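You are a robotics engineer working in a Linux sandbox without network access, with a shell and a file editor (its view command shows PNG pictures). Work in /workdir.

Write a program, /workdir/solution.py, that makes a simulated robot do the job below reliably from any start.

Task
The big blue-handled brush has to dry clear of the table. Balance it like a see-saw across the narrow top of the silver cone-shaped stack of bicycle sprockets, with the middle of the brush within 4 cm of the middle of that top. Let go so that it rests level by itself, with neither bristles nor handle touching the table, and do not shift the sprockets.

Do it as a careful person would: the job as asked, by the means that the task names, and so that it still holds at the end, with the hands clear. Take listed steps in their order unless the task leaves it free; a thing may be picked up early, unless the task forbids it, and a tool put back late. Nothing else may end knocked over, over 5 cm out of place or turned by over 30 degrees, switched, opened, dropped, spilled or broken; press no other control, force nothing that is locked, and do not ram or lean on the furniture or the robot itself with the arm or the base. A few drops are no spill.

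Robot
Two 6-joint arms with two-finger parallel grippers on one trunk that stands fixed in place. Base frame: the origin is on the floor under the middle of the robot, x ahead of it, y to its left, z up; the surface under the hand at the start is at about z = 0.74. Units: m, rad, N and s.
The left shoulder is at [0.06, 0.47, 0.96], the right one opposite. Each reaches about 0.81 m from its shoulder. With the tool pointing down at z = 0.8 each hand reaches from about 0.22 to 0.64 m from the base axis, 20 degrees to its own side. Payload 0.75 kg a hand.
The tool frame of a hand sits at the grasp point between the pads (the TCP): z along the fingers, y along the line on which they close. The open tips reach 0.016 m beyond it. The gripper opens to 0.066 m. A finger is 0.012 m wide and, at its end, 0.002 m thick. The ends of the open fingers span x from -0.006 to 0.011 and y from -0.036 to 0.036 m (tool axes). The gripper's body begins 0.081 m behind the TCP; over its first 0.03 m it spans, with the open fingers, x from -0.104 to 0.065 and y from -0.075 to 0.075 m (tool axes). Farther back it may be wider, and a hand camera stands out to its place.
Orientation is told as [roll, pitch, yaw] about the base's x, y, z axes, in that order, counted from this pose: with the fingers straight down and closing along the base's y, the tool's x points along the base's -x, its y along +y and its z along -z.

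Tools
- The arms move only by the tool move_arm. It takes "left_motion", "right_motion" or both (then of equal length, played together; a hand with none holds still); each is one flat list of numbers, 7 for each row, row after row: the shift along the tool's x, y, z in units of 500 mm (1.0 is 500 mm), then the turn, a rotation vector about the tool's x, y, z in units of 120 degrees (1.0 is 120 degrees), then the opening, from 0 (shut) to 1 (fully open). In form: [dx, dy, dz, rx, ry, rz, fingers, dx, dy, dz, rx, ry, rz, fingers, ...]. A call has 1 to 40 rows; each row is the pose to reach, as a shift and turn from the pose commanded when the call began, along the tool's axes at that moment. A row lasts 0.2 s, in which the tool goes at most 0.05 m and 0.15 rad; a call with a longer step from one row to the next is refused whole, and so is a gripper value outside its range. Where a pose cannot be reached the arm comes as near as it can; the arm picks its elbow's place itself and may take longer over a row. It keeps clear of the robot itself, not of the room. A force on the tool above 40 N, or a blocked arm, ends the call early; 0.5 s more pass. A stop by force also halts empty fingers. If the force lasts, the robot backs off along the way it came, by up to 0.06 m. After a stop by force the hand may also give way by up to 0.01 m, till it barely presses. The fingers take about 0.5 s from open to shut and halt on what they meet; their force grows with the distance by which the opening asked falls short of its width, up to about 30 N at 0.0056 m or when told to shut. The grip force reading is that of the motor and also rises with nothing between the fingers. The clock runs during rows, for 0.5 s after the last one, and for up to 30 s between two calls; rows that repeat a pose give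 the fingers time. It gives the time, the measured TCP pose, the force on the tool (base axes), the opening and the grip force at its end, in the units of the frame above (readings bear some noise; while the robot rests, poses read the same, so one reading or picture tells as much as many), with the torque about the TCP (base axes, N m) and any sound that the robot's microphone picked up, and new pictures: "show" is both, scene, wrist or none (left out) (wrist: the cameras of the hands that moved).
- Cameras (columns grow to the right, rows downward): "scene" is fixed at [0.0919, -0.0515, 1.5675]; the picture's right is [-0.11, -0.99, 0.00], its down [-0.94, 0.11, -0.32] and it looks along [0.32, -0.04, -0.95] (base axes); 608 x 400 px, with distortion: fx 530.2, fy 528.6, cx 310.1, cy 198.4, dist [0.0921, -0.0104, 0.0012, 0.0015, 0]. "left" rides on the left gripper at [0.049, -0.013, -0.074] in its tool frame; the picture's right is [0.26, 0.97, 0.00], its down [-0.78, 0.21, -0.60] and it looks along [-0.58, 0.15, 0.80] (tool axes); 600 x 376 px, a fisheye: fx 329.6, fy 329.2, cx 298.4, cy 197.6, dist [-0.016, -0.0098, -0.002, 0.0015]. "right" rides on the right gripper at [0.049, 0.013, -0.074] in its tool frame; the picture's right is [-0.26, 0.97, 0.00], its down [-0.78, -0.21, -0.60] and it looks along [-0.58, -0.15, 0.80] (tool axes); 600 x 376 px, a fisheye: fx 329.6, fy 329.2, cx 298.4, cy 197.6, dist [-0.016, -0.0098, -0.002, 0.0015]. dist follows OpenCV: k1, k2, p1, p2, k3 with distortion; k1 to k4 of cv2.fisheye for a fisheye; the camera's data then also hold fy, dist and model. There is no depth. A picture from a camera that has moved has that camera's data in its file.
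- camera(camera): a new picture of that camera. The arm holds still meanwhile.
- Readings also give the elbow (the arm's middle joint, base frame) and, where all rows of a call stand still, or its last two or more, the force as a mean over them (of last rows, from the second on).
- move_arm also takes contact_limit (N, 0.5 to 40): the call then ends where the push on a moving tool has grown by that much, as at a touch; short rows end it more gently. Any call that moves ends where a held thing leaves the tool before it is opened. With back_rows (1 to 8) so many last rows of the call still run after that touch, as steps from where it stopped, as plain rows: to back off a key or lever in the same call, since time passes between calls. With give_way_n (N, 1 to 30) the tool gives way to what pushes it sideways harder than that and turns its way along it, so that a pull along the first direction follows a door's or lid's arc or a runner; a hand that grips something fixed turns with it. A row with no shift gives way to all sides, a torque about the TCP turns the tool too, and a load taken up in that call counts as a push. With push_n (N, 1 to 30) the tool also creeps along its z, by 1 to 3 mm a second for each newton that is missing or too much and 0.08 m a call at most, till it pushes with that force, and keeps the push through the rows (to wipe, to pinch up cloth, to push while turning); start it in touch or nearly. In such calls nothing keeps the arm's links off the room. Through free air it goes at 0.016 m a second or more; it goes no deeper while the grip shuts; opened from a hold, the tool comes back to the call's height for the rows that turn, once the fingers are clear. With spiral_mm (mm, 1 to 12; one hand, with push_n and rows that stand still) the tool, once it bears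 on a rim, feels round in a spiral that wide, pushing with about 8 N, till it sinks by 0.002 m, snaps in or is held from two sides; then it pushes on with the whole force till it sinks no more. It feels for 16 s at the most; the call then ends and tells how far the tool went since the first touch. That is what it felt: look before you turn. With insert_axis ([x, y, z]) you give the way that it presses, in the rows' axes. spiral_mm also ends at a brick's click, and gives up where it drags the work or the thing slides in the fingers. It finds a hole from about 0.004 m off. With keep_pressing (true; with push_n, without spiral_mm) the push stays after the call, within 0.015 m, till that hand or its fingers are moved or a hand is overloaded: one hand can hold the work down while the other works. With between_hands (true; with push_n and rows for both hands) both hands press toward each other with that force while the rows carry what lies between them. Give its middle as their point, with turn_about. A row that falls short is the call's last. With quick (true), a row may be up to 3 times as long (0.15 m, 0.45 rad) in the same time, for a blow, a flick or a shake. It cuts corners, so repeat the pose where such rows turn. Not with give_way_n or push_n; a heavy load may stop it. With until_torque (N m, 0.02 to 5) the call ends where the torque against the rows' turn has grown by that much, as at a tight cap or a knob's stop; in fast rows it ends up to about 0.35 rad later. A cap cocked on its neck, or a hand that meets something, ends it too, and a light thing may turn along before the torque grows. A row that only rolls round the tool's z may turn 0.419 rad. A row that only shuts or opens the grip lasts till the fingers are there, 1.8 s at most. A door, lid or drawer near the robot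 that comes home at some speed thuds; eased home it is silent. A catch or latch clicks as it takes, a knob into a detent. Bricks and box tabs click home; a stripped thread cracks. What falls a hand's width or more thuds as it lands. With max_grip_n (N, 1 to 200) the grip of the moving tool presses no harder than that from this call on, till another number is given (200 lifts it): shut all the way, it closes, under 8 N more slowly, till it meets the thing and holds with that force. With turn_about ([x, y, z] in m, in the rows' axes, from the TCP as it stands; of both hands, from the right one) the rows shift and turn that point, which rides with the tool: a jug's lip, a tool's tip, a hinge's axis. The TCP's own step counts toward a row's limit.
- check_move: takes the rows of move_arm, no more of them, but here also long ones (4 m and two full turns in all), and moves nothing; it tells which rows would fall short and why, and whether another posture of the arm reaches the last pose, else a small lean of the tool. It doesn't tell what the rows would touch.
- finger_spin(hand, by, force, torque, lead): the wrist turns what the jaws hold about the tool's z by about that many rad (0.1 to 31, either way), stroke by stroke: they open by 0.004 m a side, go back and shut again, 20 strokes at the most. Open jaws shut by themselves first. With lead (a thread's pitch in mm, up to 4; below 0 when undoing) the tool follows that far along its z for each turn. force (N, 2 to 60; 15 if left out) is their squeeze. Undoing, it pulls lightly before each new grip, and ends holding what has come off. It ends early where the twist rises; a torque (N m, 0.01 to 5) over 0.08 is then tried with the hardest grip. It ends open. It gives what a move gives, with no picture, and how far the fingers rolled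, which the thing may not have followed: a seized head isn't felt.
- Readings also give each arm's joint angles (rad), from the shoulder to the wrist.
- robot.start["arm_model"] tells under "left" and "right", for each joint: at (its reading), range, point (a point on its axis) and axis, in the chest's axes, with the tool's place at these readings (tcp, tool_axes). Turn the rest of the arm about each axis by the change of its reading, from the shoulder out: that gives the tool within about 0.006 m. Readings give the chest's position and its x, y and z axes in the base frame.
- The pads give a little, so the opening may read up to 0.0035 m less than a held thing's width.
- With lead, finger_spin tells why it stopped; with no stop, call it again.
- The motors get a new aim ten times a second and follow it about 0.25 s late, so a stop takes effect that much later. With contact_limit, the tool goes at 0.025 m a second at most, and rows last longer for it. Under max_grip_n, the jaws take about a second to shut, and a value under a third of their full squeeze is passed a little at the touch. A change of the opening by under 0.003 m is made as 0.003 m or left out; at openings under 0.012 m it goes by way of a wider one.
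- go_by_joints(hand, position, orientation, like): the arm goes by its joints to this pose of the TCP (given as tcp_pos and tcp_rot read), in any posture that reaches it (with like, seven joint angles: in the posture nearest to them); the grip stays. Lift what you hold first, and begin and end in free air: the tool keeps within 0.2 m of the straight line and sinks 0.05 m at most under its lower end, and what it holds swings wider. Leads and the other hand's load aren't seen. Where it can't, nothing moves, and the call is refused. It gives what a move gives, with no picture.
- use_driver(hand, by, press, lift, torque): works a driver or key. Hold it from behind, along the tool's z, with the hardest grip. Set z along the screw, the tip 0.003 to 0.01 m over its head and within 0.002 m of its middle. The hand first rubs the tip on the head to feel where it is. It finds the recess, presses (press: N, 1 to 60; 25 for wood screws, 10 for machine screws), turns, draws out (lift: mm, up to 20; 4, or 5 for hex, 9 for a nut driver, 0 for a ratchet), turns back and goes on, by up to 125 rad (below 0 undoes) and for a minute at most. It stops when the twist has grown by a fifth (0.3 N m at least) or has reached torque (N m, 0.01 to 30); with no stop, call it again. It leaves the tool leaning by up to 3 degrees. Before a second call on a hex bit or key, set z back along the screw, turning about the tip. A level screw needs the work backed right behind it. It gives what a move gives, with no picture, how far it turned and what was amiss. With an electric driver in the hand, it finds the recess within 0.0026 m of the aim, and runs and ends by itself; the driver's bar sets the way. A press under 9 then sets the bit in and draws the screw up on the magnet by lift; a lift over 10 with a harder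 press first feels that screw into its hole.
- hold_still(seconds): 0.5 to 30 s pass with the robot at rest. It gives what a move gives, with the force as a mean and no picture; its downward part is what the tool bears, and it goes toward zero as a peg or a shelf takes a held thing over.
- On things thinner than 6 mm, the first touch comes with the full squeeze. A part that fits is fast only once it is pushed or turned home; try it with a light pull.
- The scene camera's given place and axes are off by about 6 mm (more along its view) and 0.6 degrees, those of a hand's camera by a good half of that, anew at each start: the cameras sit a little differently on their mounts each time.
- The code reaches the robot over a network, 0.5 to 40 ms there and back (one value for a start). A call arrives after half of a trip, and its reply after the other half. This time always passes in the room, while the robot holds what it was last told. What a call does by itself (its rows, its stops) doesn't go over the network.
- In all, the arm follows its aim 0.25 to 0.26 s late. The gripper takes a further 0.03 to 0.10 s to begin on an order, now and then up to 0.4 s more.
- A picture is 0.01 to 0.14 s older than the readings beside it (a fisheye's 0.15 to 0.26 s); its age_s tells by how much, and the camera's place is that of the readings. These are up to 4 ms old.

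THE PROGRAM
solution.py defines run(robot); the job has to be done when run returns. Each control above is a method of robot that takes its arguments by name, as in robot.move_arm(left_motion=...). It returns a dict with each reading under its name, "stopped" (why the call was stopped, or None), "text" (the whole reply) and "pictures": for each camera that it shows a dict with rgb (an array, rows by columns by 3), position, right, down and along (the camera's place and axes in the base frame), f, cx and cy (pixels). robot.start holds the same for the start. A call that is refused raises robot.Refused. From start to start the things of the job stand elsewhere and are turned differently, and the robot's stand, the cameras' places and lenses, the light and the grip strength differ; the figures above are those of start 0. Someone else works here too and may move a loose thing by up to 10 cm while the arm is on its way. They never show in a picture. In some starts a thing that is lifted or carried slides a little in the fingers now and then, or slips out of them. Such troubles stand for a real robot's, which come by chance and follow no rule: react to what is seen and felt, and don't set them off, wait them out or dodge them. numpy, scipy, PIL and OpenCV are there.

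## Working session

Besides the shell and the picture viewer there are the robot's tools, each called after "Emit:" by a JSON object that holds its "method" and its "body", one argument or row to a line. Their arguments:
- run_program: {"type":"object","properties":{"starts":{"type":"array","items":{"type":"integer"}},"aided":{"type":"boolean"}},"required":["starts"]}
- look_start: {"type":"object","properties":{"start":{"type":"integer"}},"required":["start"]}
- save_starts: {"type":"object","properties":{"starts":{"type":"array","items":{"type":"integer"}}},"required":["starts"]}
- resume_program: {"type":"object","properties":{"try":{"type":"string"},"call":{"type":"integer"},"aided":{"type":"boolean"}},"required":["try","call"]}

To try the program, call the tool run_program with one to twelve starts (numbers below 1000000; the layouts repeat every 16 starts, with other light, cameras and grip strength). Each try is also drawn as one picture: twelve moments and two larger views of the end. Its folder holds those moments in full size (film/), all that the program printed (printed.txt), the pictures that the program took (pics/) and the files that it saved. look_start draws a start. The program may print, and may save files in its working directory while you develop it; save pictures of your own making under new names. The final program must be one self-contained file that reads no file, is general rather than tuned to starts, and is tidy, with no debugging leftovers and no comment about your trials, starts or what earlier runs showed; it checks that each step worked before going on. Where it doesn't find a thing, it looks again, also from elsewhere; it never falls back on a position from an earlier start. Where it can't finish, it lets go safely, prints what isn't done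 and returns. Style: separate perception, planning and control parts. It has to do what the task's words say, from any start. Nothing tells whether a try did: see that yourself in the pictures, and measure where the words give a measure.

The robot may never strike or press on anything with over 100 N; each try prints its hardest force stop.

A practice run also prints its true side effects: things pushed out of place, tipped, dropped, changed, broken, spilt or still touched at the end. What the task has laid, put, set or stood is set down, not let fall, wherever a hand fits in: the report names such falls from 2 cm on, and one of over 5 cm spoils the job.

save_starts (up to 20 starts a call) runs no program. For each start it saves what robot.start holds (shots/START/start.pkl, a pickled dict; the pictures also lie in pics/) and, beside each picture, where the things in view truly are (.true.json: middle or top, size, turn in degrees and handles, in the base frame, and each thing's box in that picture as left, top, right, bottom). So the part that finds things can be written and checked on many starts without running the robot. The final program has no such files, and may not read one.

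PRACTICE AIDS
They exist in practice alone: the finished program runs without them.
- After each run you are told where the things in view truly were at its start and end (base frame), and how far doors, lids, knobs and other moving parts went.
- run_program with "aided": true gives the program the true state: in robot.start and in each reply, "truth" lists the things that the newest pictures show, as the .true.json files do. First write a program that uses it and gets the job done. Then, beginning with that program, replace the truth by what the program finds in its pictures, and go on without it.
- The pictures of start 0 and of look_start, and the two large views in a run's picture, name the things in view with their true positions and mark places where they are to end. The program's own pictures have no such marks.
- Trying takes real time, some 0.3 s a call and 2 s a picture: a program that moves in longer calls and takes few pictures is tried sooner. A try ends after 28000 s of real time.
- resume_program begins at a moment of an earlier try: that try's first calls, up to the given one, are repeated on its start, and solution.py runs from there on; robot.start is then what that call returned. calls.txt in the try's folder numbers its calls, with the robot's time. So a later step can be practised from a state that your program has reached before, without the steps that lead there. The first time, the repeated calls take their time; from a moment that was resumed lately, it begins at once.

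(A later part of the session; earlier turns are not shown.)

```bash
cd /workdir/dev; cat p1b_find.py p2_plan.py
```

```text
def best_fit(fits, least_support, least_count):
    """The pose of the fit that explains its outline best, or None if none is convincing."""
    fits = [fit for fit in fits if fit.support > least_support and fit.count >= least_count]
    return max(fits, key=lambda fit: fit.count * fit.support ** 3).pose if fits else None


def fit_brush(view, guesses, spread):
    reaches = (0.016, 0.010, 0.006, 0.004, 0.003)
    return best_fit([fit_outline(view, brush_outline, guess, spread, reaches) for guess in guesses], 0.6, 50)


def fit_stack(view, guesses, spread, least_count):
    reaches = (0.014, 0.009, 0.006, 0.004)
    fits = [fit_outline(view, stack_outline, guess, spread, reaches, noise=0.0008) for guess in guesses]
    return best_fit(fits, 0.66, least_count)


def handle_patches(view, z):
    """Middle and direction of each blue patch that could be the handle, if that lies at height z."""
    blue = (view.from_above(view.blue, z) > 0.5).astype(np.uint8)
    _, labels, stats, _ = cv2.connectedComponentsWithStats(blue)
    areas = stats[:, cv2.CC_STAT_AREA] * CELL ** 2
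    for label in np.flatnonzero((areas > 0.0012) & (areas < 0.007)):
        points = GRID[labels == label]
        axis = np.linalg.eigh(np.cov(points.T))[1][:, -1]
        yield points.mean(axis=0) + z * UP, np.arctan2(axis[1], axis[0])


def find_brush(view, postures=FLAT + PROPPED):
    """Searches the whole view for the brush in these postures."""
    guesses = [Pose.at(middle, yaw, pitch) @ Pose.at([-HANDLE_MIDDLE_X, 0, 0])
               for height, pitch in postures
               for middle, heading in handle_patches(view, TABLE_Z + height)
               for yaw in (heading, heading + np.pi)]
    loose = [0.008, 0.05, 0.08] if view.fisheye else [0.002, 0.01, 0.01]
    return fit_brush(view, guesses, [0.02, 0.02, *loose, 0.2])


def find_stack(view):
    """Searches the whole view for a steel-coloured disc of the stack's size with table around it."""
    steel = (view.tint > 0.09) * (view.tint < 0.5) * np.clip(0.5 + view.light, 0, 1)
    table = (view.tint < 0.09) * np.clip(2 * view.light, 0, 1)
    seen, steel, table = (view.from_above(image, TABLE_Z + STACK_HEIGHT - STACK_RIM_DEPTH)
                          for image in (view.visible, steel, table))
    radius = np.hypot(*np.mgrid[-40:41, -40:41]) * CELL / STACK_RADIUS
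    score = 1.0
    for image, zone in ((steel, radius < 0.95), (table, (radius > 1.05) & (radius < 1.3))):
        cover, share_seen = (cv2.filter2D(layer, -1, zone / zone.sum()) for layer in (image, seen))
        score = score * cover / (share_seen + 0.1)
    peaks = np.argwhere((score == cv2.dilate(score, np.ones((15, 15)))) & (score > 0.1))
    peaks = sorted(map(tuple, peaks), key=lambda peak: -score[peak])[:6]
    loose = [0.006, 0.04, 0.04] if view.fisheye else [0.002, 0.01, 0.01]
    guesses = [Pose.at(GRID[peak] + (TABLE_Z + STACK_HEIGHT) * UP) for peak in peaks]
    return fit_stack(view, guesses, [0.02, 0.02, *loose, 0.001], 26)


def find_things(view):
    """The brush and the stack, each None if it is not seen. The brush counts as flat unless it lies over the stack."""
    flat, propped = find_brush(view, FLAT), find_brush(view, PROPPED)
    if propped or flat:
        view.hide_brush(propped or flat)
    stack = find_stack(view)
    if stack and propped and np.all(np.abs(propped.local(stack.pos)[:2]) < [0.13, 0.05]):
        return propped, stack
    return flat or propped, stack


class HandEye:
    """Makes views of a hand camera's pictures. The fingertips in them tell how the camera truly sits."""

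    def __init__(self):
        self.offset, self.support = np.zeros(3), 0.5

    def view(self, picture, hand, opening):
        view = View(picture)
        if opening > FULL_OPENING - 0.002:
            fit = fit_outline(view, partial(fingertip_outline, opening), hand,
                              [0.003] * 3 + [0.001] * 3, (0.008, 0.008, 0.005, 0.003))
            if fit.support > self.support:
                self.offset, self.support = hand.local(fit.pose.pos), fit.support
        view.camera = view.camera.shifted(-hand.rot @ self.offset)
        for side in (1, -1):
            edge = finger_edge(side, opening)
            view.hide(hand.place(np.vstack([edge, 1.9 * edge[[0, 3]] - 0.9 * edge[[1, 2]]])), 5)
        return view


class Scene:
    """Where the brush and the stack are, and how much bare table there is round each point."""

    def __init__(self, view, brush, stack):
        self.brush, self.stack = brush, stack
        bare = sample(((view.light > 0.5) & (np.abs(view.tint) < 0.35)).astype(np.float32),
                      view.project(GRID + TABLE_Z * UP)) > 0.5
        if brush:
            x, y, _ = np.moveaxis(brush.local(GRID + brush.pos[2] * UP), -1, 0)
            covered = (np.abs(x) < 0.12) & (np.abs(y) < 0.037)
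            bare = bare[tuple(distance_transform_edt(covered, return_indices=True)[1])]
        if stack:
            bare &= np.linalg.norm((GRID - stack.pos)[..., :2], axis=-1) > STACK_RADIUS
        self.bare_distance = distance_transform_edt(bare).astype(np.float32) * CELL

    def room(self, points):
        """The distance from each point to the nearest other thing or to the table's edge."""
        cells = (points - GRID[0, 0])[..., 1::-1] / CELL
        return sample(self.bare_distance, cells.reshape(-1, 2)).reshape(points.shape[:-1])


# ======================================================================================
# Planning
# ======================================================================================

STRETCH_RANGE = (0.2, 0.575)  # from shoulder to wrist
MAX_ROLL = np.radians(152)
MAX_PICK_TILT = np.radians(20)
MAX_TILT = np.radians(27)
TIP_DEPTH = 0.006  # of the fingertips under the middle of the brush
CARRY_HEIGHT = 0.06
SECOND_PICK_COST = 1.5
DEAD_END_COST = 100.0
YAWS = np.radians(np.arange(0, 360, 10))


def bearing(shoulder, pos):
    return np.arctan2(pos[..., 1] - shoulder[1], pos[..., 0] - shoulder[0])


def wrist_roll(shoulder, hand):
    """How far the hand is turned from heading straight away from its shoulder."""
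    return wrap(hand.yaw - bearing(shoulder, hand.pos))


def strain(shoulder, hand):
    """A cost for holding the hand at a pose. It is infinite where the arm cannot work."""
    stretch = np.linalg.norm(hand.place(WRIST_LENGTH * UP) - shoulder, axis=-1)
    roll = np.abs(wrist_roll(shoulder, hand)) / MAX_ROLL
    cost = (np.maximum(stretch - 0.46, 0) / 0.1) ** 4 + 0.2 * roll ** 2
    return np.where((stretch > STRETCH_RANGE[0]) & (stretch < STRETCH_RANGE[1]) & (roll < 1), cost, np.inf)


def within_reach(shoulder, hand):
    """The pose, drawn in and turned back as far as it takes for the arm to hold it."""
    outward = hand.place(WRIST_LENGTH * UP) - shoulder
    hand = hand.shifted(-unit(outward * [1, 1, 0]) * max(np.linalg.norm(outward) - 0.555, 0))
    roll = wrist_roll(shoulder, hand)
    return Pose(hand.pos, turn(UP * (np.clip(roll, -MAX_ROLL, MAX_ROLL) - roll)) @ hand.rot)


def overview_pose(shoulder, point, yaw, wrist_height=0.315):
    """A pose from which the hand's camera sees the point between the fingers."""
    return within_reach(shoulder, Pose.at(point + wrist_height * UP, yaw, -0.26) @ Pose.at(-WRIST_LENGTH * UP))


def beside_pose(shoulder, hand, stack):
    """The hand's pose, shifted so that its camera sees the stack's top past the brush that it holds."""
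    sight = hand.rot @ [-0.02, 0.06 * np.sign(shoulder[1]), -0.05]
    return within_reach(shoulder, hand.shifted((stack.pos - sight - hand.pos) * [1, 1, 0]))


def holding(brush, load):
    """The hand's pose that brings its load to this pose, as nearly as the hand may tilt."""
    hand = brush @ load.inverse()
    return hand @ Pose.at(np.zeros(3), 0.0, np.clip(hand.pitch, -MAX_TILT, MAX_TILT) - hand.pitch)


def lowest_z(brush):
    return brush.pos[2] - BRUSH_HALF_THICKNESS - BRISTLE_X[1] * abs(np.sin(brush.pitch))


def balanced_pose(stack, yaw):
    return Pose.at(stack.pos, yaw) @ Pose.at([-BALANCE_X, 0, BRUSH_HALF_THICKNESS])


def is_centred(brush, stack, slack=0.0):
    """Whether the brush's weight lies well within the stack's top."""
    x, y, _ = brush.local(stack.pos)
    return abs(x - BALANCE_X) < 0.017 + slack and abs(y) < 0.011 + slack


def is_balanced(brush, stack):
    gap = -brush.local(stack.pos)[2] - BRUSH_HALF_THICKNESS
    return is_centred(brush, stack) and abs(brush.pitch) < np.radians(11) and abs(gap) < 0.015


@dataclass(frozen=True)
class Grasp:
    """A hold across the brush at x. The hand heads for the bristles (way 1) or the handle (way -1)."""
    x: float
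    width: float
    opening: float
    way: int
    tilt: float
    cost: float

    def hand(self, brush):
        tilt = np.clip(self.tilt + self.way * brush.pitch, -MAX_PICK_TILT, MAX_PICK_TILT)
        tips = Pose.at(brush.place([self.x, 0, -TIP_DEPTH]), brush.yaw + np.arccos(self.way), tilt)
        return tips @ Pose.at(TIP_LENGTH * UP)

    def load(self, brush):
        """The brush's pose in the hand's frame."""
        return self.hand(brush).inverse() @ brush


# The ferrule's flat sides, close to the centre of mass, give the best hold; the handle's neck needs less room.
GRASPS = [Grasp(x, width, opening, way, tilt, cost + 0.5 * (way < 0) + 0.6 * abs(tilt))
          for x, width, opening, cost in ((0.03, 0.051, FULL_OPENING, 0.0), (-0.033, 0.021, 0.045, 0.8))
          for way in (1, -1) for tilt in (0.0, 0.26, -0.26)]


def finger_cost(scene, grasp, hand):
    """A cost for the open fingertips being near other things. It is infinite where they would meet the stack."""
    cost = 0.0
    for side in (1, -1):
        tip = hand.place([0, side * (grasp.opening / 2 + 0.003), -TIP_LENGTH])
        offset = tip - scene.stack.pos
        cone_radius = TOP_RADIUS - offset[..., 2] * (STACK_RADIUS - TOP_RADIUS) / STACK_HEIGHT
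        gap = np.maximum(np.linalg.norm(offset[..., :2], axis=-1) - cone_radius, offset[..., 2] + 0.012)
        cost = cost + np.where(gap > 0.002, 100 * np.maximum(0.015 - gap, 0), np.inf)
        cost = cost + 60 * np.maximum(0.015 - scene.room(tip), 0)
    return cost


def pick_cost(scene, shoulder, grasp, brush):
    hand = grasp.hand(brush)
    return grasp.cost + strain(shoulder, hand) + finger_cost(scene, grasp, hand)


@dataclass
class Placing:
    """Where the brush is to be put, and what that costs together with all that has to follow."""
    brush: Pose
    on_stack: bool
    cost: float


def plan_balancing(scene, shoulder, load):
    """The best heading for balancing the brush: easy for the arm, with both ends over bare table."""
    brushes = balanced_pose(scene.stack, YAWS)
    hands = holding(brushes, load)
    cost = np.where(np.abs((hands @ load).pitch) < 0.08, strain(shoulder, hands), np.inf)
    for end in (-0.1, 0.1):
        cost = cost + 10 * np.maximum(0.04 - scene.room(brushes.place([end, 0, 0])), 0)
    return Placing(brushes[cost.argmin()], True, cost.min())


class Planner:
    """Chooses the grasp and the placing. If no hand reaches both things, the brush changes hands on the table."""

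    def __init__(self, scene, shoulders):
        self.scene, self.shoulders = scene, shoulders
        x, y, yaw = (grid.ravel() for grid in np.meshgrid(np.arange(0.2, 0.5, 0.015), np.arange(-0.3, 0.3, 0.025), YAWS))
        self.spots = Pose.at(np.c_[x, y, np.full(len(x), TABLE_Z + BRUSH_HALF_THICKNESS)], yaw)
        margin = np.min([scene.room(self.spots.place([along, 0, 0])) - (0.03 if along > -0.02 else 0.015)
                         for along in np.linspace(-0.1, 0.09, 9)], axis=0)
        onward = np.full(len(x), DEAD_END_COST)
        for shoulder, grasp in product(shoulders, GRASPS) if scene.stack else ():
            balancing = plan_balancing(scene, shoulder, grasp.load(self.spots[0]))
            onward = np.minimum(onward, pick_cost(scene, shoulder, grasp, self.spots) + balancing.cost)
        crowding = np.where(margin > 0.005, (np.maximum(0.04 - margin, 0) / 0.025) ** 2, np.inf)
        self.spot_costs = SECOND_PICK_COST + crowding + onward

    def laying(self, shoulder, load):
        """The best spot on the table for the brush that a hand holds."""
        cost = self.spot_costs + strain(shoulder, holding(self.spots, load))
        return Placing(self.spots[cost.argmin()], False, cost.min())

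    def placing(self, shoulder, load):
        options = [self.laying(shoulder, load)]
        if self.scene.stack:
            options.append(plan_balancing(self.scene, shoulder, load))
        return min(options, key=lambda option: option.cost)

    def picking(self):
        """The index of the hand and the grasp that get the job done at the least cost; None if none does."""
        brush = self.scene.brush
        costs = {(index, grasp): pick_cost(self.scene, shoulder, grasp, brush) + self.placing(shoulder, grasp.load(brush)).cost
                 for (index, shoulder), grasp in product(enumerate(self.shoulders), GRASPS)}
        best = min(costs, key=costs.get)
        return best if costs[best] < DEAD_END_COST else None
```

```bash
cd /workdir/dev; cat p3_move.py p4_job.py proxy.py
```

```text
# ======================================================================================
# Control
# ======================================================================================

class Setback(Exception):
    """A step did not work out, so the job has to look again and plan anew."""


class Kinematics:
    """One arm's six moving joints, after the model that the robot gives at the start."""
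    JOINTS = [0, 1, 3, 4, 5, 6]

    def __init__(self, start, side):
        model, chest = start["arm_model"][side], np.array(start["chest position"])
        self.rest_angles = np.array(model["at"])[self.JOINTS]
        self.points = chest + np.array(model["point"])[self.JOINTS]
        self.axes = unit(np.array(model["axis"])[self.JOINTS])
        tool_axes = Rotation.from_matrix(np.array(model["tool_axes"]).T).as_matrix()
        self.rest_pose = Pose(chest + model["tcp"], tool_axes @ HAND_TO_TOOL)
        self.shoulder = self.points[1]

    def forward(self, angles):
        """The hand's pose and its Jacobian."""
        link, points, axes = Pose(np.zeros(3), np.eye(3)), [], []
        for point, axis, angle in zip(self.points, self.axes, angles - self.rest_angles):
            points.append(link.place(point))
            axes.append(link.rot @ axis)
            swing = turn(axis * angle)
            link = link @ Pose(point - swing @ point, swing)
        hand = link @ self.rest_pose
        return hand, np.hstack([np.cross(axes, hand.pos - points), axes]).T

    def inverse(self, pose, angles):
        for _ in range(30):
            hand, jacobian = self.forward(angles)
            error = np.r_[pose.pos - hand.pos, turn_vector(pose.rot @ hand.rot.T)]
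            if np.abs(error).max() < 1e-5:
                break
            step = np.linalg.solve(jacobian.T @ jacobian + 1e-5 * np.eye(6), jacobian.T @ error)
            angles = angles + step * min(1.0, 0.3 / np.abs(step).max())
        return angles

    def friction(self, angles):
        """Per joint: the lead that its aim needs to bear the arm's weight, and the further lead that makes it slip."""
        lever = np.linalg.norm((self.forward(angles)[0].place(0.1 * UP) - self.shoulder)[:2])
        sag = [0.0, 0.12 - 3.1 * lever, -0.4, 0.0, 0.0, 0.0]
        slip = [0.15, 0.32 + 1.62 * lever, 0.32, 0.14, 0.22, 0.18]
        return np.radians(sag), np.radians(slip)


class Arm:
    """Moves one hand along straight lines, leading each joint by what its sag and friction take."""
    ROW_SHIFT, ROW_TURN, ROWS_PER_CALL = 0.045, 0.14, 20

    def __init__(self, robot, side):
        self.robot, self.side = robot, side
        self.readings = robot.start
        self.model = Kinematics(robot.start, side)
        self.shoulder = self.model.shoulder
        self.aim = self.angles + self.model.friction(self.angles)[0]
        self.opening = 1.0

    @property
    def angles(self):
        return np.array(self.readings[f"{self.side}_joint angles"])[Kinematics.JOINTS]

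    @property
    def pose(self):
        rot = Rotation.from_euler("xyz", self.readings[f"{self.side}_tcp_rot"]).as_matrix()
        return Pose(np.array(self.readings[f"{self.side}_tcp_pos"]), rot)

    @property
    def width(self):
        return self.readings[f"{self.side}_gripper_width"]

    def move(self, target, stride=0.025):
        """One pass to the target, at stride metres a row."""
        first = angles = self.angles
        model_error = self.pose.inverse() @ self.model.forward(first)[0]
        sag, slip = self.model.friction(first)
        lean, aims = np.clip((self.aim - first - sag) / slip, -1, 1), []
        for pose in self._line(target, stride):
            previous, angles = angles, self.model.inverse(pose @ model_error, angles)
            lean = np.clip(lean + (angles - previous) / np.radians(0.08), -1, 1)
            sag, slip = self.model.friction(angles)
            aims.append(angles + sag + slip * lean)

        self._follow([self.model.forward(aim)[0] for aim in (self.aim, *aims)])
        sag, slip = self.model.friction(self.angles)
        neutral, slipped = self.angles + sag, np.abs(self.angles - first) > np.radians(0.4)
        self.aim = np.where(slipped, neutral + slip * lean, np.clip(aims[-1], neutral - slip, neutral + slip))

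    def reach(self, target, stride=0.025, tolerance=0.0025):
        """Moves to the target and corrects what is left."""
        for _ in range(3):
            self.move(target, stride)
            if np.linalg.norm(self.pose.pos - target.pos) < tolerance:
                return

    def grip(self, width):
        self.opening = min(width / FULL_OPENING, 1.0)
        self._send([[0.0] * 6] * 4)

    def picture(self):
        """A picture from the hand's camera, taken when the arm has come to rest."""
        self._send([[0.0] * 6], show="wrist")
        return self.readings["pictures"][self.side]

    def _line(self, target, stride):
        """Poses along the way. The hand turns the way round that keeps the wrist within its range."""
        start = self.pose
        twist = wrist_roll(self.shoulder, target) - wrist_roll(self.shoulder, start)
        tilt = turn_vector((turn(UP * (target.yaw - start.yaw)) @ start.rot).T @ target.rot)
        count = max(np.linalg.norm(target.pos - start.pos) / stride, (abs(twist) + np.linalg.norm(tilt)) / 0.12)
        for share in np.linspace(0, 1, int(count) + 2)[1:]:
            pos = start.pos + share * (target.pos - start.pos)
            swing = bearing(self.shoulder, pos) - bearing(self.shoulder, start.pos)
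            yield Pose(pos, turn(UP * (swing + share * twist)) @ start.rot @ turn(share * tilt))

    def _follow(self, aims):
        poses = aims[:1]
        for before, after in zip(aims, aims[1:]):
            shift, twist = after.pos - before.pos, turn_vector(before.rot.T @ after.rot)
            count = int(max(np.linalg.norm(shift) / self.ROW_SHIFT, np.linalg.norm(twist) / self.ROW_TURN)) + 1
            poses += [Pose(before.pos + share * shift, before.rot @ turn(share * twist))
                      for share in np.linspace(0, 1, count + 1)[1:]]
        for index in range(0, len(poses) - 1, self.ROWS_PER_CALL):
            steps = [poses[index].inverse() @ pose for pose in poses[index + 1:index + 1 + self.ROWS_PER_CALL]]
            self._send([[*HAND_TO_TOOL @ step.pos / 0.5, *HAND_TO_TOOL @ turn_vector(step.rot) / np.radians(120)]
                        for step in steps])

    def _send(self, rows, **options):
        options[f"{self.side}_motion"] = [float(value) for row in rows for value in (*row, self.opening)]
        self.readings = self.robot.move_arm(**options)
        if self.readings["stopped"]:
            self.aim = self.angles + self.model.friction(self.angles)[0]
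            raise Setback(f"the {self.side} arm stopped ({self.readings['stopped']})")


class Hand:
    """An arm with its camera: looks, picks the brush and puts it down, each under the camera's guidance."""
    CLEAR_Z = TABLE_Z + 0.1

    def __init__(self, robot, side):
        self.arm, self.eye = Arm(robot, side), HandEye()
        self.shoulder = self.arm.shoulder
        self.load = None  # the held brush's pose in the hand's frame
        self.origin = None  # where the held brush was picked up, as this hand saw it
        self.opening = FULL_OPENING

    def look(self):
        picture = self.arm.picture()
        return self.eye.view(picture, self.arm.pose, self.arm.width)

    def travel(self, target):
        """Rises clear of the things on the table and goes to the target, or to that height over it."""
        start = self._raised(self.arm.pose)
        if start.pos[2] > self.arm.pose.pos[2] + 0.008:
            self.arm.move(start, stride=0.012)
        if not self.load and self.arm.opening < 1:
            self.arm.grip(FULL_OPENING)
        self.arm.move(self._raised(target), stride=0.02 if self.load else 0.035)

    def step_aside(self):
        """Gets out of the scene camera's view, with the brush if it is still between the fingers."""
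        if self.load:
            self.arm.grip(0)
            if self.arm.width < 0.012:
                self.load = None
        side = np.sign(self.shoulder[1])
        if self.load:
            target = Pose.at([0.38, 0.38 * side, TABLE_Z], wrist_roll(self.shoulder, self.arm.pose), self.arm.pose.pitch)
        else:
            target = Pose.at([0.33, 0.47 * side, TABLE_Z + 0.19])
        if np.linalg.norm(self._raised(target).pos - self.arm.pose.pos) > 0.02:
            self.travel(within_reach(self.shoulder, target))

    def inspect(self, brush, yaw):
        """Looks closely at where the brush should be. Gives the brush and, if it is in view, the stack."""
        self.travel(overview_pose(self.shoulder, brush.pos, yaw))
        view = self.look()
        seen = find_brush(view)
        if not seen or np.linalg.norm((seen.pos - brush.pos)[:2]) > 0.04 or abs(wrap(seen.yaw - brush.yaw)) > 0.25:
            raise Setback("the brush is not where it was")
        view.hide_brush(seen)
        return seen, find_stack(view)

    def pick(self, grasp, brush):
        self.opening = grasp.opening
        self.travel(within_reach(self.shoulder, grasp.hand(brush)))
        if grasp.opening < FULL_OPENING:
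            self.arm.grip(grasp.opening)
        brush = self._line_up(grasp, brush, 0.028, [0.008, 0.003, 0.008])
        brush = self._line_up(grasp, brush, 0.0, [0.006, 0.005, 0.003])
        self.arm.grip(0)
        if abs(self.arm.width - grasp.width) > 0.007:
            self.arm.grip(grasp.opening)
            raise Setback("the fingers did not close on the brush")
        self.load, self.origin = self.arm.pose.inverse() @ brush, brush
        self._check_load()
        self.travel(self.arm.pose)
        self._check_load()

    def balance(self, yaw, stack):
        """Sets the held brush down across the stack's top. Gives the pose in which it was let go."""
        self.travel(beside_pose(self.shoulder, holding(balanced_pose(stack, yaw), self.load), stack))
        seen = find_stack(self._check_load())
        if not seen or np.linalg.norm(seen.pos - stack.pos) > 0.04:
            raise Setback("the stack is not where it was")
        stack = seen
        for gap in (0.02, 0.006, 0.006, 0.006):
            self.arm.reach(holding(balanced_pose(stack, yaw), self.load).shifted(gap * UP), stride=0.012)
            stack = fit_stack(self._check_load(), [stack], [0.004, 0.004, 0.003, 0.02, 0.02, 0.001], 10) or stack
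            error = balanced_pose(stack, yaw).local((self.arm.pose @ self.load).pos)
            if gap < 0.01 and np.all(np.abs(error[:2]) < [0.005, 0.004]):
                return self._let_go(balanced_pose(stack, yaw))
        raise Setback("the brush does not line up with the stack")

    def lay(self, spot):
        """Lays the held brush on the table, at the height at which this hand has found it lying."""
        rise = self.origin.pos[2] - spot.pos[2]
        spot = spot.shifted(rise * UP) if abs(rise) < 0.015 else spot
        self.travel(holding(spot, self.load))
        stack = find_stack(self._check_load())
        if stack and np.all(np.abs(spot.local(stack.pos)[:2]) < STACK_RADIUS + np.array([0.1, 0.02])):
            raise Setback("the stack stands where the brush was to be laid")
        self.arm.reach(holding(spot, self.load).shifted(0.012 * UP), stride=0.012)
        self._let_go(spot)

    def put_back(self):
        self.travel(holding(self.origin, self.load))
        self._let_go(self.origin)

    def _raised(self, pose):
        missing = TABLE_Z + CARRY_HEIGHT - lowest_z(pose @ self.load) if self.load else self.CLEAR_Z - pose.pos[2]
        return pose.shifted(max(missing, 0) * UP)

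    def _line_up(self, grasp, brush, height, tolerance):
        """Brings the fingers to this height over their grasp, till the camera shows them there."""
        for _ in range(4):
            self.arm.reach(grasp.hand(brush).shifted(height * UP), stride=0.012)
            brush = fit_brush(self.look(), [brush], [0.008, 0.008, 0.006, 0.03, 0.04, 0.06])
            if not brush:
                raise Setback("the brush has moved")
            error = grasp.hand(brush).shifted(height * UP).local(self.arm.pose.pos)
            if np.all(np.abs(error) < tolerance):
                return brush
        raise Setback("the fingers do not line up with the brush")

    def _check_load(self):
        """Measures anew how the brush sits in the fingers. Gives the view with the brush masked."""
        view, hand = self.look(), self.arm.pose
        spread = [0.01, 0.004, 0.004, 0.02, 0.08, 0.06]
        slid = [hand @ Pose.at([shift, 0, 0], 0, pitch) @ self.load for shift, pitch in product((0, -0.02, 0.02), (0, -0.25, 0.25))]
        brush = fit_brush(view, slid, spread)
        if self.arm.width < 0.012 or not brush:
            raise Setback("the brush does not sit in the fingers")
        self.load = hand.inverse() @ brush
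        view.hide_brush(brush)
        return view

    def _let_go(self, brush):
        """Lowers the brush till it bears lightly at this pose, opens the fingers and draws them up."""
        self.arm.move(holding(brush, self.load).shifted(-0.003 * UP), stride=0.004)
        brush, self.load = self.arm.pose @ self.load, None
        self.arm.grip(max(self.opening, self.arm.width + 0.02))
        self.arm.move(self.arm.pose.shifted(0.035 * UP), stride=0.008)
        return brush


# ======================================================================================
# The job
# ======================================================================================

ROUNDS = 10
LOOKOUTS = [(0.36, 0.2), (0.36, 0.08), (0.36, 0.32), (0.3, -0.02), (0.48, 0.16)]  # x, and y toward the hand's own side


def search(hands, brush, stack):
    """Looks over the table with the free hands' cameras for what the scene camera has missed."""
    held = any(hand.load for hand in hands)
    for hand in hands:
        for x, y in LOOKOUTS:
            if hand.load or (stack and (brush or held)):
                break
            point = np.array([x, y * np.sign(hand.shoulder[1]), TABLE_Z])
            hand.travel(overview_pose(hand.shoulder, point, 0.0, wrist_height=0.42))
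            seen_brush, seen_stack = find_things(hand.look())
            brush, stack = brush or seen_brush, stack or seen_stack
        hand.step_aside()
    return None if held else brush, stack


def survey(robot, hands):
    for hand in hands:
        hand.step_aside()
    view = View(robot.camera(camera="scene")["pictures"]["scene"])
    return Scene(view, *search(hands, *find_things(view)))


def advance(hands, scene):
    """Takes the brush one placing further. Tells whether a hand's camera then shows it balanced."""
    planner = Planner(scene, [hand.shoulder for hand in hands])
    hand = next((hand for hand in hands if hand.load), None)
    if not hand:
        if not (scene.brush and scene.stack):
            raise Setback("the stack is not to be seen" if scene.brush else "the brush is not to be seen")
        picking = planner.picking()
        if not picking:
            raise Setback("no hand can take the brush to the stack")
        hand, grasp = hands[picking[0]], picking[1]
        brush, stack = hand.inspect(scene.brush, grasp.hand(scene.brush).yaw)
        if stack and is_balanced(brush, stack):
            return True
        hand.pick(grasp, brush)

    placing = planner.placing(hand.shoulder, hand.load)
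    if not np.isfinite(placing.cost):
        raise Setback("there is no place for the brush")
    if not placing.on_stack:
        hand.lay(placing.brush)
        return False
    brush, stack = hand.inspect(hand.balance(placing.brush.yaw, scene.stack), hand.arm.pose.yaw)
    return bool(stack) and is_balanced(brush, stack)


def give_up(hands):
    print("Not done: the brush is not balanced on the sprocket stack.")
    for hand in hands:
        try:
            hand.step_aside()
            if hand.load:
                hand.put_back()
                hand.step_aside()
        except Setback as setback:
            print(f"Could not clear the hand away: {setback}.")


def run(robot):
    hands = [Hand(robot, "left"), Hand(robot, "right")]
    balanced = False
    for _ in range(ROUNDS):
        try:
            scene = survey(robot, hands)
            if balanced and scene.brush and scene.stack and is_centred(scene.brush, scene.stack, slack=0.01):
                print("Done: the brush rests level on the sprocket stack.")
                return
            balanced = False
            balanced = advance(hands, scene)
        except Setback as setback:
            print(f"Looking again: {setback}.")
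    give_up(hands)


# ---------------- development only ----------------
import pickle as _pickle, sys as _sys
class _Proxy:
    def __init__(s,r): s.r=r; s.start=r.start; s.Refused=r.Refused; s.log=[('start',{},r.start)]
    def __getattr__(s,n):
        def f(**k):
            fr=_sys._getframe(1); names=[]
            while fr and fr.f_code.co_name!='run': names.append(fr.f_code.co_name); fr=fr.f_back
            r=getattr(s.r,n)(**k); s.log.append((n+':'+'/'.join(x for x in names[::-1] if x not in('_send','_follow')),k,r)); return r
        return f
_run=run; _best=best_fit; _move=Arm.move; _pick=Hand.pick
def _note(n,**k): PROXY.log.append(('note:'+n,k,{}))
def best_fit(fits,*a):
    p=_best(fits,*a); f=next((f for f in fits if f.pose is p),None) or max(fits,key=lambda f:f.count,default=None)
    _note(_sys._getframe(1).f_code.co_name,by=_sys._getframe(2).f_code.co_name,ok=p is not None,fit=f and (f.pose.pos,f.pose.rot,float(f.support),f.count)); return p
def _mv(s,t,stride=0.025):
    _note('target',side=s.side,pos=t.pos,rot=t.rot); return _move(s,t,stride)
def _pk(s,g,b):
    _note('grasp',side=s.arm.side,g=(g.x,g.way,g.tilt),offset=s.eye.offset,support=s.eye.support); return _pick(s,g,b)
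Arm.move=_mv; Hand.pick=_pk
def run(robot):
    global PROXY
    PROXY=_Proxy(robot)
    try: _run(PROXY)
    finally: _pickle.dump(PROXY.log,open('log.pkl','wb'))
```

```bash
cd /workdir/dev; ls; for f in rep.py frames.py v4.py t1.py t2.py dbg.py data.py; do echo "#### $f"; cat $f; done; ls ../runs ../shots | head -80
```

```text
base.py
build.sh
bundle.py
cam.py
ctl.py
data.py
dbg.py
e1.py
e2.py
e3.py
e4.py
e5.py
e6.py
e7.py
fitshape.py
fitshape2.py
fitstack.py
frames.py
kin.py
p0_head.py
p1_see.py
p1b_find.py
p2_plan.py
p3_move.py
p4_job.py
proxy.py
rep.py
t1.py
t2.py
v1.py
v2.py
v3.py
v4.py
#### rep.py
import sys,pickle; from dbg import *; from data import *
S=load(); np.set_printoptions(precision=1,suppress=True,linewidth=220)
def rep(run,level=1,pics=False):
    L=pickle.load(open(f'/workdir/runs/{run}/log.pkl','rb')); T={}; ims=[]; tgt=None; im=None; last=L[0][2]; side='right'; off={'left':np.zeros(3),'right':np.zeros(3)}; print('==',run)
    eyes={s:S.HandEye() for s in off}; cam=None; call=0
    for j,(n,k,r) in enumerate(L):
        if not n.startswith('note') and j: call+=1
        if 'left_tcp_pos' in r: last=r
        for t in r.get('truth') or []: T[t['name']]=t
        if n=='note:target': tgt=k; side=k['side']
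        if n=='note:grasp': print(' GRASP',k['side'],k['g'],k['offset']*1000,round(k['support'],2))
        if r.get('stopped'): print(call,'STOP',n,r['stopped'])
        if n.startswith('move_arm') and level>1 and not r.get('pictures'):
            print(call,' ',n[9:],r['t'],(np.array(r[side+'_tcp_pos'])-tgt['pos'])*1000,'z',r[side+'_tcp_pos'][2],'F',r[side+'_force'],'w',r[side+'_gripper_width'])
        for c,p in (r.get('pictures') or {}).items():
            if j==0: continue
            cam=c; tag=n.split(':')[1].replace('/look/picture','').replace('advance/',''); first=True
            if pics:
                v=S.View(p) if c=='scene' else eyes[c].view(p,tool(S,last,c),last[c+'_gripper_width'])
                im=cv2.cvtColor(p['rgb'],cv2.COLOR_RGB2BGR).copy(); ims.append(im); cv2.putText(im,f'{call} {tag}',(5,20),0,0.6,(0,255,255),2)
        if n in('note:fit_brush','note:fit_stack'):
            s=f"{call:3d} {tag[:22]:22s} {n[9:]} "+('ok ' if k['ok'] else 'NO ')
            if k['fit']:
                P=S.Pose(*k['fit'][:2]); s+=f"{k['fit'][2]:.2f} {k['fit'][3]:3d} "
                if pics: draw(S,im,v,S.brush_outline if 'brush' in n else S.stack_outline,P,(0,255,0) if k['ok'] else (0,0,255))
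                if 'brush' in n:
                    B=P; s+=f"pitch {np.degrees(P.pitch):.0f} "
                    if cam!='scene': s+=f"hand@{P.local(tool(S,last,cam).place(-S.TIP_LENGTH*S.UP))*1000} "
                    if T: tb=true_brush(S,T); s+=f"err {(P.pos-tb.pos)*1000} true z {tb.pos[2]} p {np.degrees(tb.pitch):.0f}"
                else:
                    s+=f"rel {B.local(P.pos)*1000} z {P.pos[2]:.3f} "
                    if T: s+=f"true {true_brush(S,T).local(true_stack(S,T).pos)*1000}"
            if level: print(s)
    if pics:
        for i in range(0,len(ims),12): mosaic(ims[i:i+12],3,f'/workdir/pics/r{i//12}.png',0.9)
if __name__=='__main__':
    for r in sys.argv[2:]: rep(r,int(sys.argv[1][0]),'p' in sys.argv[1])
#### frames.py
import sys; from rep import *
import rep as R
def frames(specs,n=3,scale=0.9):
    out=[]
    for run,calls in specs:
        keep=[]; R.mosaic=lambda ims,*a: keep.extend(ims); R.rep(run,0,True)
        L=pickle.load(open(f'/workdir/runs/{run}/log.pkl','rb')); L=[x for x in L[1:] if not x[0].startswith('note')]
        idx=[i+1 for i,x in enumerate(L) for c in (x[2].get('pictures') or {})]
        out+=[keep[idx.index(c)] for c in calls]
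    mosaic(out,n,'/workdir/pics/m.png',scale)
if __name__=='__main__':
    frames([(a.split(':')[0],list(map(int,a.split(':')[1].split(',')))) for a in sys.argv[1:]])
#### v4.py
from data import *; from dbg import *; import sys
S=load(); ims=[]
def get(run,call):
    L=pickle.load(open(f'/workdir/runs/{run}/log.pkl','rb')); c=0; eyes={s:S.HandEye() for s in('left','right')}
    for j,(n,k,r) in enumerate(L[1:],1):
        if n.startswith('note'): continue
        c+=1
        for cam,p in (r.get('pictures') or {}).items():
            v=S.View(p) if cam=='scene' else eyes[cam].view(p,tool(S,r,cam),r[cam+'_gripper_width'])
            if c==call: return v,p,S.Pose(*L[j+1][1]['fit'][:2])
if __name__=='__main__':
  for a in sys.argv[1:]:
    v,p,s=get(a.split(':')[0],int(a.split(':')[1]))
    pts,o,k=S.brush_outline(s.local(v.camera.pos)); px=v.project(s.place(pts)); n=S.unit(v.project(s.place(pts+1e-4*o))-px)
    off,ok,iv=v.find_edges(px,n,k,10)
    for im in (cv2.cvtColor(p['rgb'],cv2.COLOR_RGB2BGR).copy(),cv2.cvtColor((np.clip(v.tint*150+50,0,200)+55*v.blue).astype(np.uint8),cv2.COLOR_GRAY2BGR)):
        for u,g,i in zip(px+off[:,None]*n,ok,iv):
            if i: cv2.circle(im,(int(u[0]),int(u[1])),1,(0,255,0) if g else (0,0,255),-1)
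        ims.append(im)
  mosaic(ims,2,'/workdir/pics/m.png',1.2)
#### t1.py
from data import *; from dbg import *; import time
S=load(); np.set_printoptions(precision=1,suppress=True,linewidth=200)
last=[]; bf=S.best_fit
def best(fits,*n):
    last[:]=sorted([(round(float(f.support),2),f.count) for f in fits],reverse=True)[:3]; return bf(fits,*n)
S.best_fit=best
def rep(tag,p,T,hand=None):
    v=S.View(p); t0=time.time()
    b=S.find_brush(v); tb=true_brush(S,T); lb=list(last); t1=time.time()
    if b: v.hide_brush(b)
    s=S.find_stack(v); ts=true_stack(S,T); t2=time.time()
    print(tag,'S',None if s is None else (s.pos-ts.pos)*1000,last[:2],round(t1-t0,2),round(t2-t1,2))
for r in sorted(glob.glob('/workdir/runs/00[567]_*')):
    for j,n,c,p,l,T in pictures(r.split('/')[-1]):
        if j>0 and c=='scene': rep(r[-7:],p,T)
for i,d,T in starts(): rep(i,d['pictures']['scene'],T)
#### t2.py
from data import *; from dbg import *; import time
S=load(); np.set_printoptions(precision=3,suppress=True,linewidth=200); ims=[]
SH=[np.array([0.06,0.47,0.96]),np.array([0.06,-0.47,0.96])]
def rep(tag,p,T):
    v=S.View(p); b,s=S.find_things(v); sc=S.Scene(v,b,s); t0=time.time(); P=S.Planner(sc,SH); pk=P.picking() if b else None
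    im=cv2.cvtColor(np.clip(sc.bare_distance*3000+60*(sc.bare_distance>0),0,255).astype(np.uint8),cv2.COLOR_GRAY2BGR)
    def line(b,col):
        q=((b.place(np.array([[-.11,0,0],[.11,0,0]]))-S.GRID[0,0])[:,1::-1]/S.CELL).astype(int); cv2.arrowedLine(im,tuple(map(int,q[0])),tuple(map(int,q[1])),col,3)
    if pk:
        i,g=pk; pl=P.placing(SH[i],g.load(b)); line(b,(255,0,0)); line(pl.brush,(0,255,0) if pl.on_stack else (0,0,255))
        print(tag,'LR'[i],g.x,g.way,g.tilt,round(float(S.pick_cost(sc,SH[i],g,b)),2),pl.on_stack,round(pl.cost,2),round(time.time()-t0,2))
    else: print(tag,None)
    ims.append(im[::-1,::-1].copy())
for r in sorted(glob.glob('/workdir/runs/00[67]_*')):
    for j,n,c,p,l,T in pictures(r.split('/')[-1]):
        if j>0 and c=='scene': rep(r[-7:],p,T)
for i,d,T in starts([3,10,13,14,9]): rep(i,d['pictures']['scene'],T)
mosaic(ims,3,'/workdir/pics/m.png',0.8)
#### dbg.py
import numpy as np, cv2, types, sys
def load(files=('p0_head','p1_see','p1b_find','p2_plan','p3_move','p4_job')):
    m=types.ModuleType('sol'); sys.modules['sol']=m
    exec(compile(''.join(open(f'/workdir/dev/{f}.py').read() for f in files),'sol','exec'),m.__dict__); return m
def draw(S,im,view,outline,pose,col=(0,255,0)):
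    pts,n,k=outline(pose.local(view.camera.pos))
    for u in view.project(pose.place(pts)):
        if np.abs(u).max()<3000: cv2.circle(im,(int(round(u[0]*8)),int(round(u[1]*8))),8,col,-1,cv2.LINE_AA,3)
def tool(S,r,h):
    return S.Pose(np.array(r[h+'_tcp_pos']),S.Rotation.from_euler('xyz',r[h+'_tcp_rot']).as_matrix())
def true_brush(S,T):
    b=T['degreasing brush']; c=np.array(b['centre']); h=np.array(b['handles'][0])
    return S.Pose.at(c,np.radians(b['yaw']),np.arcsin(np.clip((c[2]-h[2])/0.064,-1,1)) if b['tilt']>1 else 0)
def true_stack(S,T):
    f=T['freewheel']; return S.Pose.at([*f['centre'][:2],f['foot_top_z'][1]])
#### data.py
import pickle,json,glob,numpy as np
def starts(ids=None):
    for i in (ids if ids is not None else sorted(int(p.split('/')[-1]) for p in glob.glob('/workdir/shots/*'))):
        d=pickle.load(open(f'/workdir/shots/{i}/start.pkl','rb')); T={}
        for c in ['scene','left','right']:
            for t in json.load(open(f'/workdir/shots/{i}/pics/000_{c}.true.json'))['things']: T[t['name']]=t
        yield i,d,T
def pictures(run):
    L=pickle.load(open(f'/workdir/runs/{run}/log.pkl','rb')); last=None; T={}
    for j,(n,k,r) in enumerate(L):
        if 'left_tcp_pos' in r: last=r
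        for t in r.get('truth') or []: T[t['name']]=t
        for c,p in (r.get('pictures') or {}).items(): yield j,n,c,p,last,dict(T)
def mosaic(ims,n,path,scale=1):
    import cv2
    h=max(i.shape[0] for i in ims);w=max(i.shape[1] for i in ims)
    ims=[cv2.copyMakeBorder(i,0,h-i.shape[0],0,w-i.shape[1],cv2.BORDER_CONSTANT) for i in ims]
    ims+= [np.zeros_like(ims[0])]*(-len(ims)%n)
    m=np.vstack([np.hstack(ims[r:r+n]) for r in range(0,len(ims),n)])
    cv2.imwrite(path,cv2.resize(m,None,fx=scale,fy=scale,interpolation=cv2.INTER_AREA))
../runs:
002_start0
003_start0
003_start20
003_start3
004_start2
005_start11
005_start3
006_start11
006_start15
007_start17
007_start20
007_start21
007_start22
007_start23
007_start24
008_start0
008_start20
009_start10
009_start13
009_start2
009_start23
009_start24
009_start28
009_start3
009_start9
010_start13

../shots:
0
1
10
11
12
13
14
15
2
3
4
5
6
7
8
9
```

```bash
cd /workdir/dev; python3 v4.py 009_start23:12 009_start2:18 009_start2:68; python3 rep.py 1 009_start2 009_start23 | head -90
```

```text
== 009_start2
  3 survey                 brush ok 0.61  96 pitch -0 err [ 3.3 -5.8  1.6] true z 0.748 p -0
  3 survey                 brush ok 0.69 109 pitch 0 err [-11.6  -1.1  32. ] true z 0.748 p -0
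  3 survey                 stack ok 1.00 120 rel [  66.6 -140.3   -5.7] z 0.775 true [  77.  -145.7   26. ]
  6 inspect                brush ok 1.00 158 pitch -3 hand@[-56.3  18.   93.9] err [ 7.4 11.   5.5] true z 0.748 p -0
  6 inspect                stack ok 1.00  28 rel [  75.5 -143.5   20.9] z 0.773 true [  77.  -145.7   26. ]
 GRASP right (0.03, 1, 0.26) [-2.9  3.4  0.9] 0.98
  9 _pk/pick/_line_up      brush ok 1.00  77 pitch -4 hand@[26.3 -7.1 24.5] err [4.8 5.1 3.7] true z 0.748 p -0
 11 _pk/pick/_line_up      brush ok 0.99  76 pitch -4 hand@[28.8 -0.5 20.8] err [4.7 4.7 3.9] true z 0.748 p -0
 13 _pk/pick/_line_up      brush ok 0.99  83 pitch -3 hand@[28.   1.8 -4.8] err [2.5 4.8 2.9] true z 0.748 p -0
 15 _pk/pick/_check_load   brush ok 1.00  81 pitch -3 hand@[28.7  0.4 -5.4] err [2.8 4.6 3.1] true z 0.748 p -0
 18 _pk/pick/_check_load   brush ok 0.64  56 pitch -26 hand@[29.3  0.8  1.8] err [1.8 3.7 7.1] true z 0.812 p -0
 22 lay/_check_load        brush NO 0.59  48 pitch 12 hand@[27.5  2.6 -4.7] err [-3.9  0.5  6.2] true z 0.82 p 12
 25 survey                 brush NO 0.53  84 pitch -0 err [ 23.8 -40.9 -66.9] true z 0.816 p 12
 25 survey                 brush ok 0.64 101 pitch 17 err [ 15.3 -27.1 -39.5] true z 0.816 p 12
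 25 survey                 stack ok 1.00 120 rel [-71.8 449.5  47.2] z 0.775 true [-104.5  422.   -21.2]
 28 lay/_check_load        brush ok 0.67  54 pitch 12 hand@[27.2  2.8 -4.3] err [-4.1  0.5  6. ] true z 0.814 p 11
 28 lay/_check_load        stack NO 0.95  20 rel [ 188.4 -251.4  -88.1] z 0.772 true [ 68.  318.5 -53.7]
 35 survey                 brush ok 0.89 140 pitch 0 err [ 0.6 -7.9  1.8] true z 0.748 p 0
 35 survey                 brush ok 0.97 153 pitch -0 err [-15.3   3.1  32.5] true z 0.748 p 0
 35 survey                 stack ok 1.00 120 rel [ 63.3 301.9  -5.5] z 0.775 true [ 51.8 317.7  26. ]
 37 inspect                brush ok 0.99 157 pitch 2 hand@[-58.7  -6.5 104.8] err [ 6.8 -5.2  5.6] true z 0.748 p 0
 37 inspect                stack NO 0.62  13 rel [ 212.7 -159.2    8.3] z 0.775 true [ 51.8 317.7  26. ]
 GRASP right (0.03, 1, 0.26) [-2.9  3.4  0.9] 0.98
 40 _pk/pick/_line_up      brush ok 1.00  68 pitch 3 hand@[ 36.5 -11.5  19.8] err [-1.9  1.3  6.2] true z 0.748 p 0
 42 _pk/pick/_line_up      brush ok 0.92  68 pitch 3 hand@[30.2 -2.7 19.9] err [-2.4  2.2  7.1] true z 0.748 p 0
 44 _pk/pick/_line_up      brush ok 0.86  69 pitch 3 hand@[31.5  0.1 -6.6] err [-3.7  3.   5.9] true z 0.748 p 0
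 46 _pk/pick/_check_load   brush ok 0.89  70 pitch 4 hand@[31.7  3.  -6. ] err [-3.4  2.9  5.5] true z 0.748 p 0
47 STOP move_arm:advance/_pk/pick/travel/_mv/move stopped in row 6 (right hand): the held thing left the tool; the commanded pose is now the measured one
 52 survey                 brush ok 0.89 141 pitch 0 err [ 1.1 -8.   1.8] true z 0.748 p 0
 52 survey                 brush ok 0.93 147 pitch -0 err [-14.9   2.9  32.4] true z 0.748 p 0
 52 survey                 stack ok 1.00 120 rel [ 68.  299.3  -5.5] z 0.775 true [ 58.7 314.7  26. ]
 54 inspect                brush ok 0.99 157 pitch 2 hand@[-59.4  -5.8 105.2] err [ 7.5 -5.1  5.7] true z 0.748 p 0
 54 inspect                stack NO 0.57  16 rel [ 207.9 -146.4    8.5] z 0.775 true [ 58.7 314.7  26. ]
 GRASP right (0.03, 1, 0.26) [-2.9  3.4  0.9] 0.98
 59 _pk/pick/_line_up      brush ok 1.00  68 pitch 3 hand@[ 35.3 -11.6  22. ] err [-1.1  1.2  6.5] true z 0.748 p 0
 61 _pk/pick/_line_up      brush ok 0.94  68 pitch 3 hand@[32.  -2.6 22. ] err [-1.6  1.9  7. ] true z 0.748 p 0
 63 _pk/pick/_line_up      brush ok 0.91  74 pitch 3 hand@[30.7 -0.9 -7.3] err [-3.2  2.4  5.8] true z 0.748 p 0
 65 _pk/pick/_check_load   brush ok 0.89  70 pitch 2 hand@[31.3  2.8 -7.8] err [-3.6  2.6  6.6] true z 0.748 p 0
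 68 _pk/pick/_check_load   brush ok 0.68  54 pitch 2 hand@[31.   3.  -7.1] err [-3.   2.3  6.2] true z 0.807 p 0
 70 balance/_check_load    brush ok 0.92  73 pitch 1 hand@[31.6  2.5 -7.4] err [-4.1  3.6  2.9] true z 0.805 p -1
 70 balance/_check_load    stack ok 1.00  37 rel [ 39.9 -50.  -31.2] z 0.778 true [ 37.3 -47.3 -30.4]
 72 balance/_check_load    brush ok 0.90  71 pitch -1 hand@[32.   2.5 -7.8] err [-2.9  3.7  3.7] true z 0.802 p -2
 72 balance/_check_load    stack ok 1.00  10 rel [  5.5   1.1 -27.9] z 0.778 true [  3.4   3.4 -27.9]
 74 balance/_check_load    brush ok 0.89  70 pitch 0 hand@[32.   2.9 -7.7] err [-3.3  3.8  3.4] true z 0.79 p -1
 74 balance/_check_load    stack NO 0.58  14 rel [  5.8   0.7 -15.6] z 0.778 true [  2.7   3.4 -16. ]
 80 inspect                brush ok 0.98 155 pitch 4 hand@[-58.6   8.2 111.7] err [8.7 6.6 3.9] true z 0.782 p 4
 80 inspect                stack ok 0.77  46 rel [ 3.8 -1.4 -5.5] z 0.781 true [ 2.3  1.5 -8.2]
 82 survey                 brush ok 0.73 116 pitch -0 err [ 12.4  -7.4 -32.7] true z 0.782 p 4
 82 survey                 brush ok 0.92 145 pitch 0 err [-0.5 -7.8 -0.2] true z 0.782 p 4
 82 survey                 stack ok 1.00  44 rel [ 4.2  3.3 -7.7] z 0.774 true [ 2.3  1.5 -8.2]
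== 009_start23
  3 survey                 brush ok 0.85 134 pitch 0 err [-0.2  9.7  1.9] true z 0.748 p -0
  3 survey                 brush ok 0.86 136 pitch -0 err [-4.7 13.3 32.2] true z 0.748 p -0
  3 survey                 stack ok 1.00 120 rel [-130.   261.1   -5.6] z 0.775 true [-135.9  264.1   26. ]
  5 inspect                brush ok 0.90 132 pitch -2 hand@[-111.1   40.7   97.2] err [-0.8 15.5  4.5] true z 0.748 p -0
  5 inspect                stack ok 1.00  93 rel [-132.7  256.3   32. ] z 0.788 true [-135.9  264.1   26. ]
 GRASP left (-0.033, 1, 0.26) [-1.6 -2.7  5.3] 0.95
 10 _pk/pick/_line_up      brush ok 0.97 124 pitch -2 hand@[-38.    2.5  21.9] err [ 2.3 13.1  4. ] true z 0.748 p -0
 12 _pk/pick/_line_up      brush NO 0.50  65 pitch -1 hand@[-31.4   1.3  -5.6] err [ 1.  13.   3.9] true z 0.748 p -0
 16 survey                 brush ok 0.84 133 pitch 0 err [-0.2  9.7  1.9] true z 0.748 p -0
 16 survey                 brush ok 0.83 131 pitch -0 err [-4.8 13.3 32.2] true z 0.748 p -0
 16 survey                 stack ok 1.00 120 rel [-130.1  261.1   -5.7] z 0.775 true [-135.9  264.1   26. ]
 18 inspect                brush ok 0.90 128 pitch -2 hand@[-107.1   42.3  100.7] err [-0.5 15.4  3.8] true z 0.748 p -0
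 18 inspect                stack ok 1.00  93 rel [-132.5  256.5   35.1] z 0.788 true [-135.9  264.1   26. ]
 GRASP left (-0.033, 1, 0.26) [-1.5 -3.1  5.4] 0.97
 22 _pk/pick/_line_up      brush ok 0.98 125 pitch -2 hand@[-36.1   0.4  22.2] err [ 2.9 13.6  3.7] true z 0.748 p -0
 25 _pk/pick/_line_up      brush NO 0.48  62 pitch -1 hand@[-32.3   1.9  -6.9] err [ 1.9 13.3  3.4] true z 0.748 p -0
 29 survey                 brush ok 0.85 134 pitch 0 err [-0.2  9.7  1.9] true z 0.748 p -0
 29 survey                 brush ok 0.84 133 pitch -0 err [-4.8 13.4 32.2] true z 0.748 p -0
 29 survey                 stack ok 1.00 120 rel [-130.   261.    -5.6] z 0.775 true [-135.9  264.1   26. ]
 31 inspect                brush ok 0.90 131 pitch -2 hand@[-109.8   41.6  102.1] err [-0.4 15.3  3.5] true z 0.748 p -0
 31 inspect                stack ok 1.00  93 rel [-132.6  256.7   34.2] z 0.788 true [-135.9  264.1   26. ]
 GRASP left (-0.033, 1, 0.26) [-1.5 -3.1  5.4] 0.97
 35 _pk/pick/_line_up      brush ok 0.98 125 pitch -2 hand@[-36.   -0.8  22.2] err [ 2.7 13.5  3.6] true z 0.748 p -0
 38 _pk/pick/_line_up      brush NO 0.47  61 pitch -1 hand@[-29.2   0.4  -5.2] err [ 1.1 13.5  4. ] true z 0.748 p -0
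 42 survey                 brush ok 0.84 133 pitch 0 err [-0.1  9.7  1.9] true z 0.748 p -0
 42 survey                 brush ok 0.85 134 pitch -0 err [-4.7 13.3 32.2] true z 0.748 p -0
 42 survey                 stack ok 1.00 120 rel [-130.1  261.    -5.6] z 0.775 true [-135.9  264.1   26. ]
 44 inspect                brush ok 0.91 129 pitch -2 hand@[-109.1   44.7   99.7] err [-1.2 15.9  4.9] true z 0.748 p -0
 44 inspect                stack ok 1.00  93 rel [-132.7  256.4   31.4] z 0.788 true [-135.9  264.1   26. ]
 GRASP left (-0.033, 1, 0.26) [-1.2 -2.8  5.2] 1.0
 49 _pk/pick/_line_up      brush ok 0.98 127 pitch -2 hand@[-38.5   2.1  21.3] err [ 2.1 13.5  3.6] true z 0.748 p -0
 52 _pk/pick/_line_up      brush NO 0.50  65 pitch -1 hand@[-31.4  -0.7  -6.8] err [ 0.4 13.5  4.3] true z 0.748 p -0
 56 survey                 brush ok 0.84 133 pitch 0 err [-0.2  9.7  1.9] true z 0.748 p -0
 56 survey                 brush ok 0.85 134 pitch -0 err [-4.8 13.4 32.2] true z 0.748 p -0
 56 survey                 stack ok 1.00 120 rel [-130.   261.    -5.6] z 0.775 true [-135.9  264.1   26. ]
 58 inspect                brush ok 0.91 129 pitch -2 hand@[-106.7   41.9   99.5] err [-0.7 15.5  4.1] true z 0.748 p -0
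 58 inspect                stack ok 1.00  93 rel [-132.5  256.2   36.5] z 0.788 true [-135.9  264.1   26. ]
 GRASP left (-0.033, 1, 0.26) [-1.2 -2.8  5.2] 1.0
```

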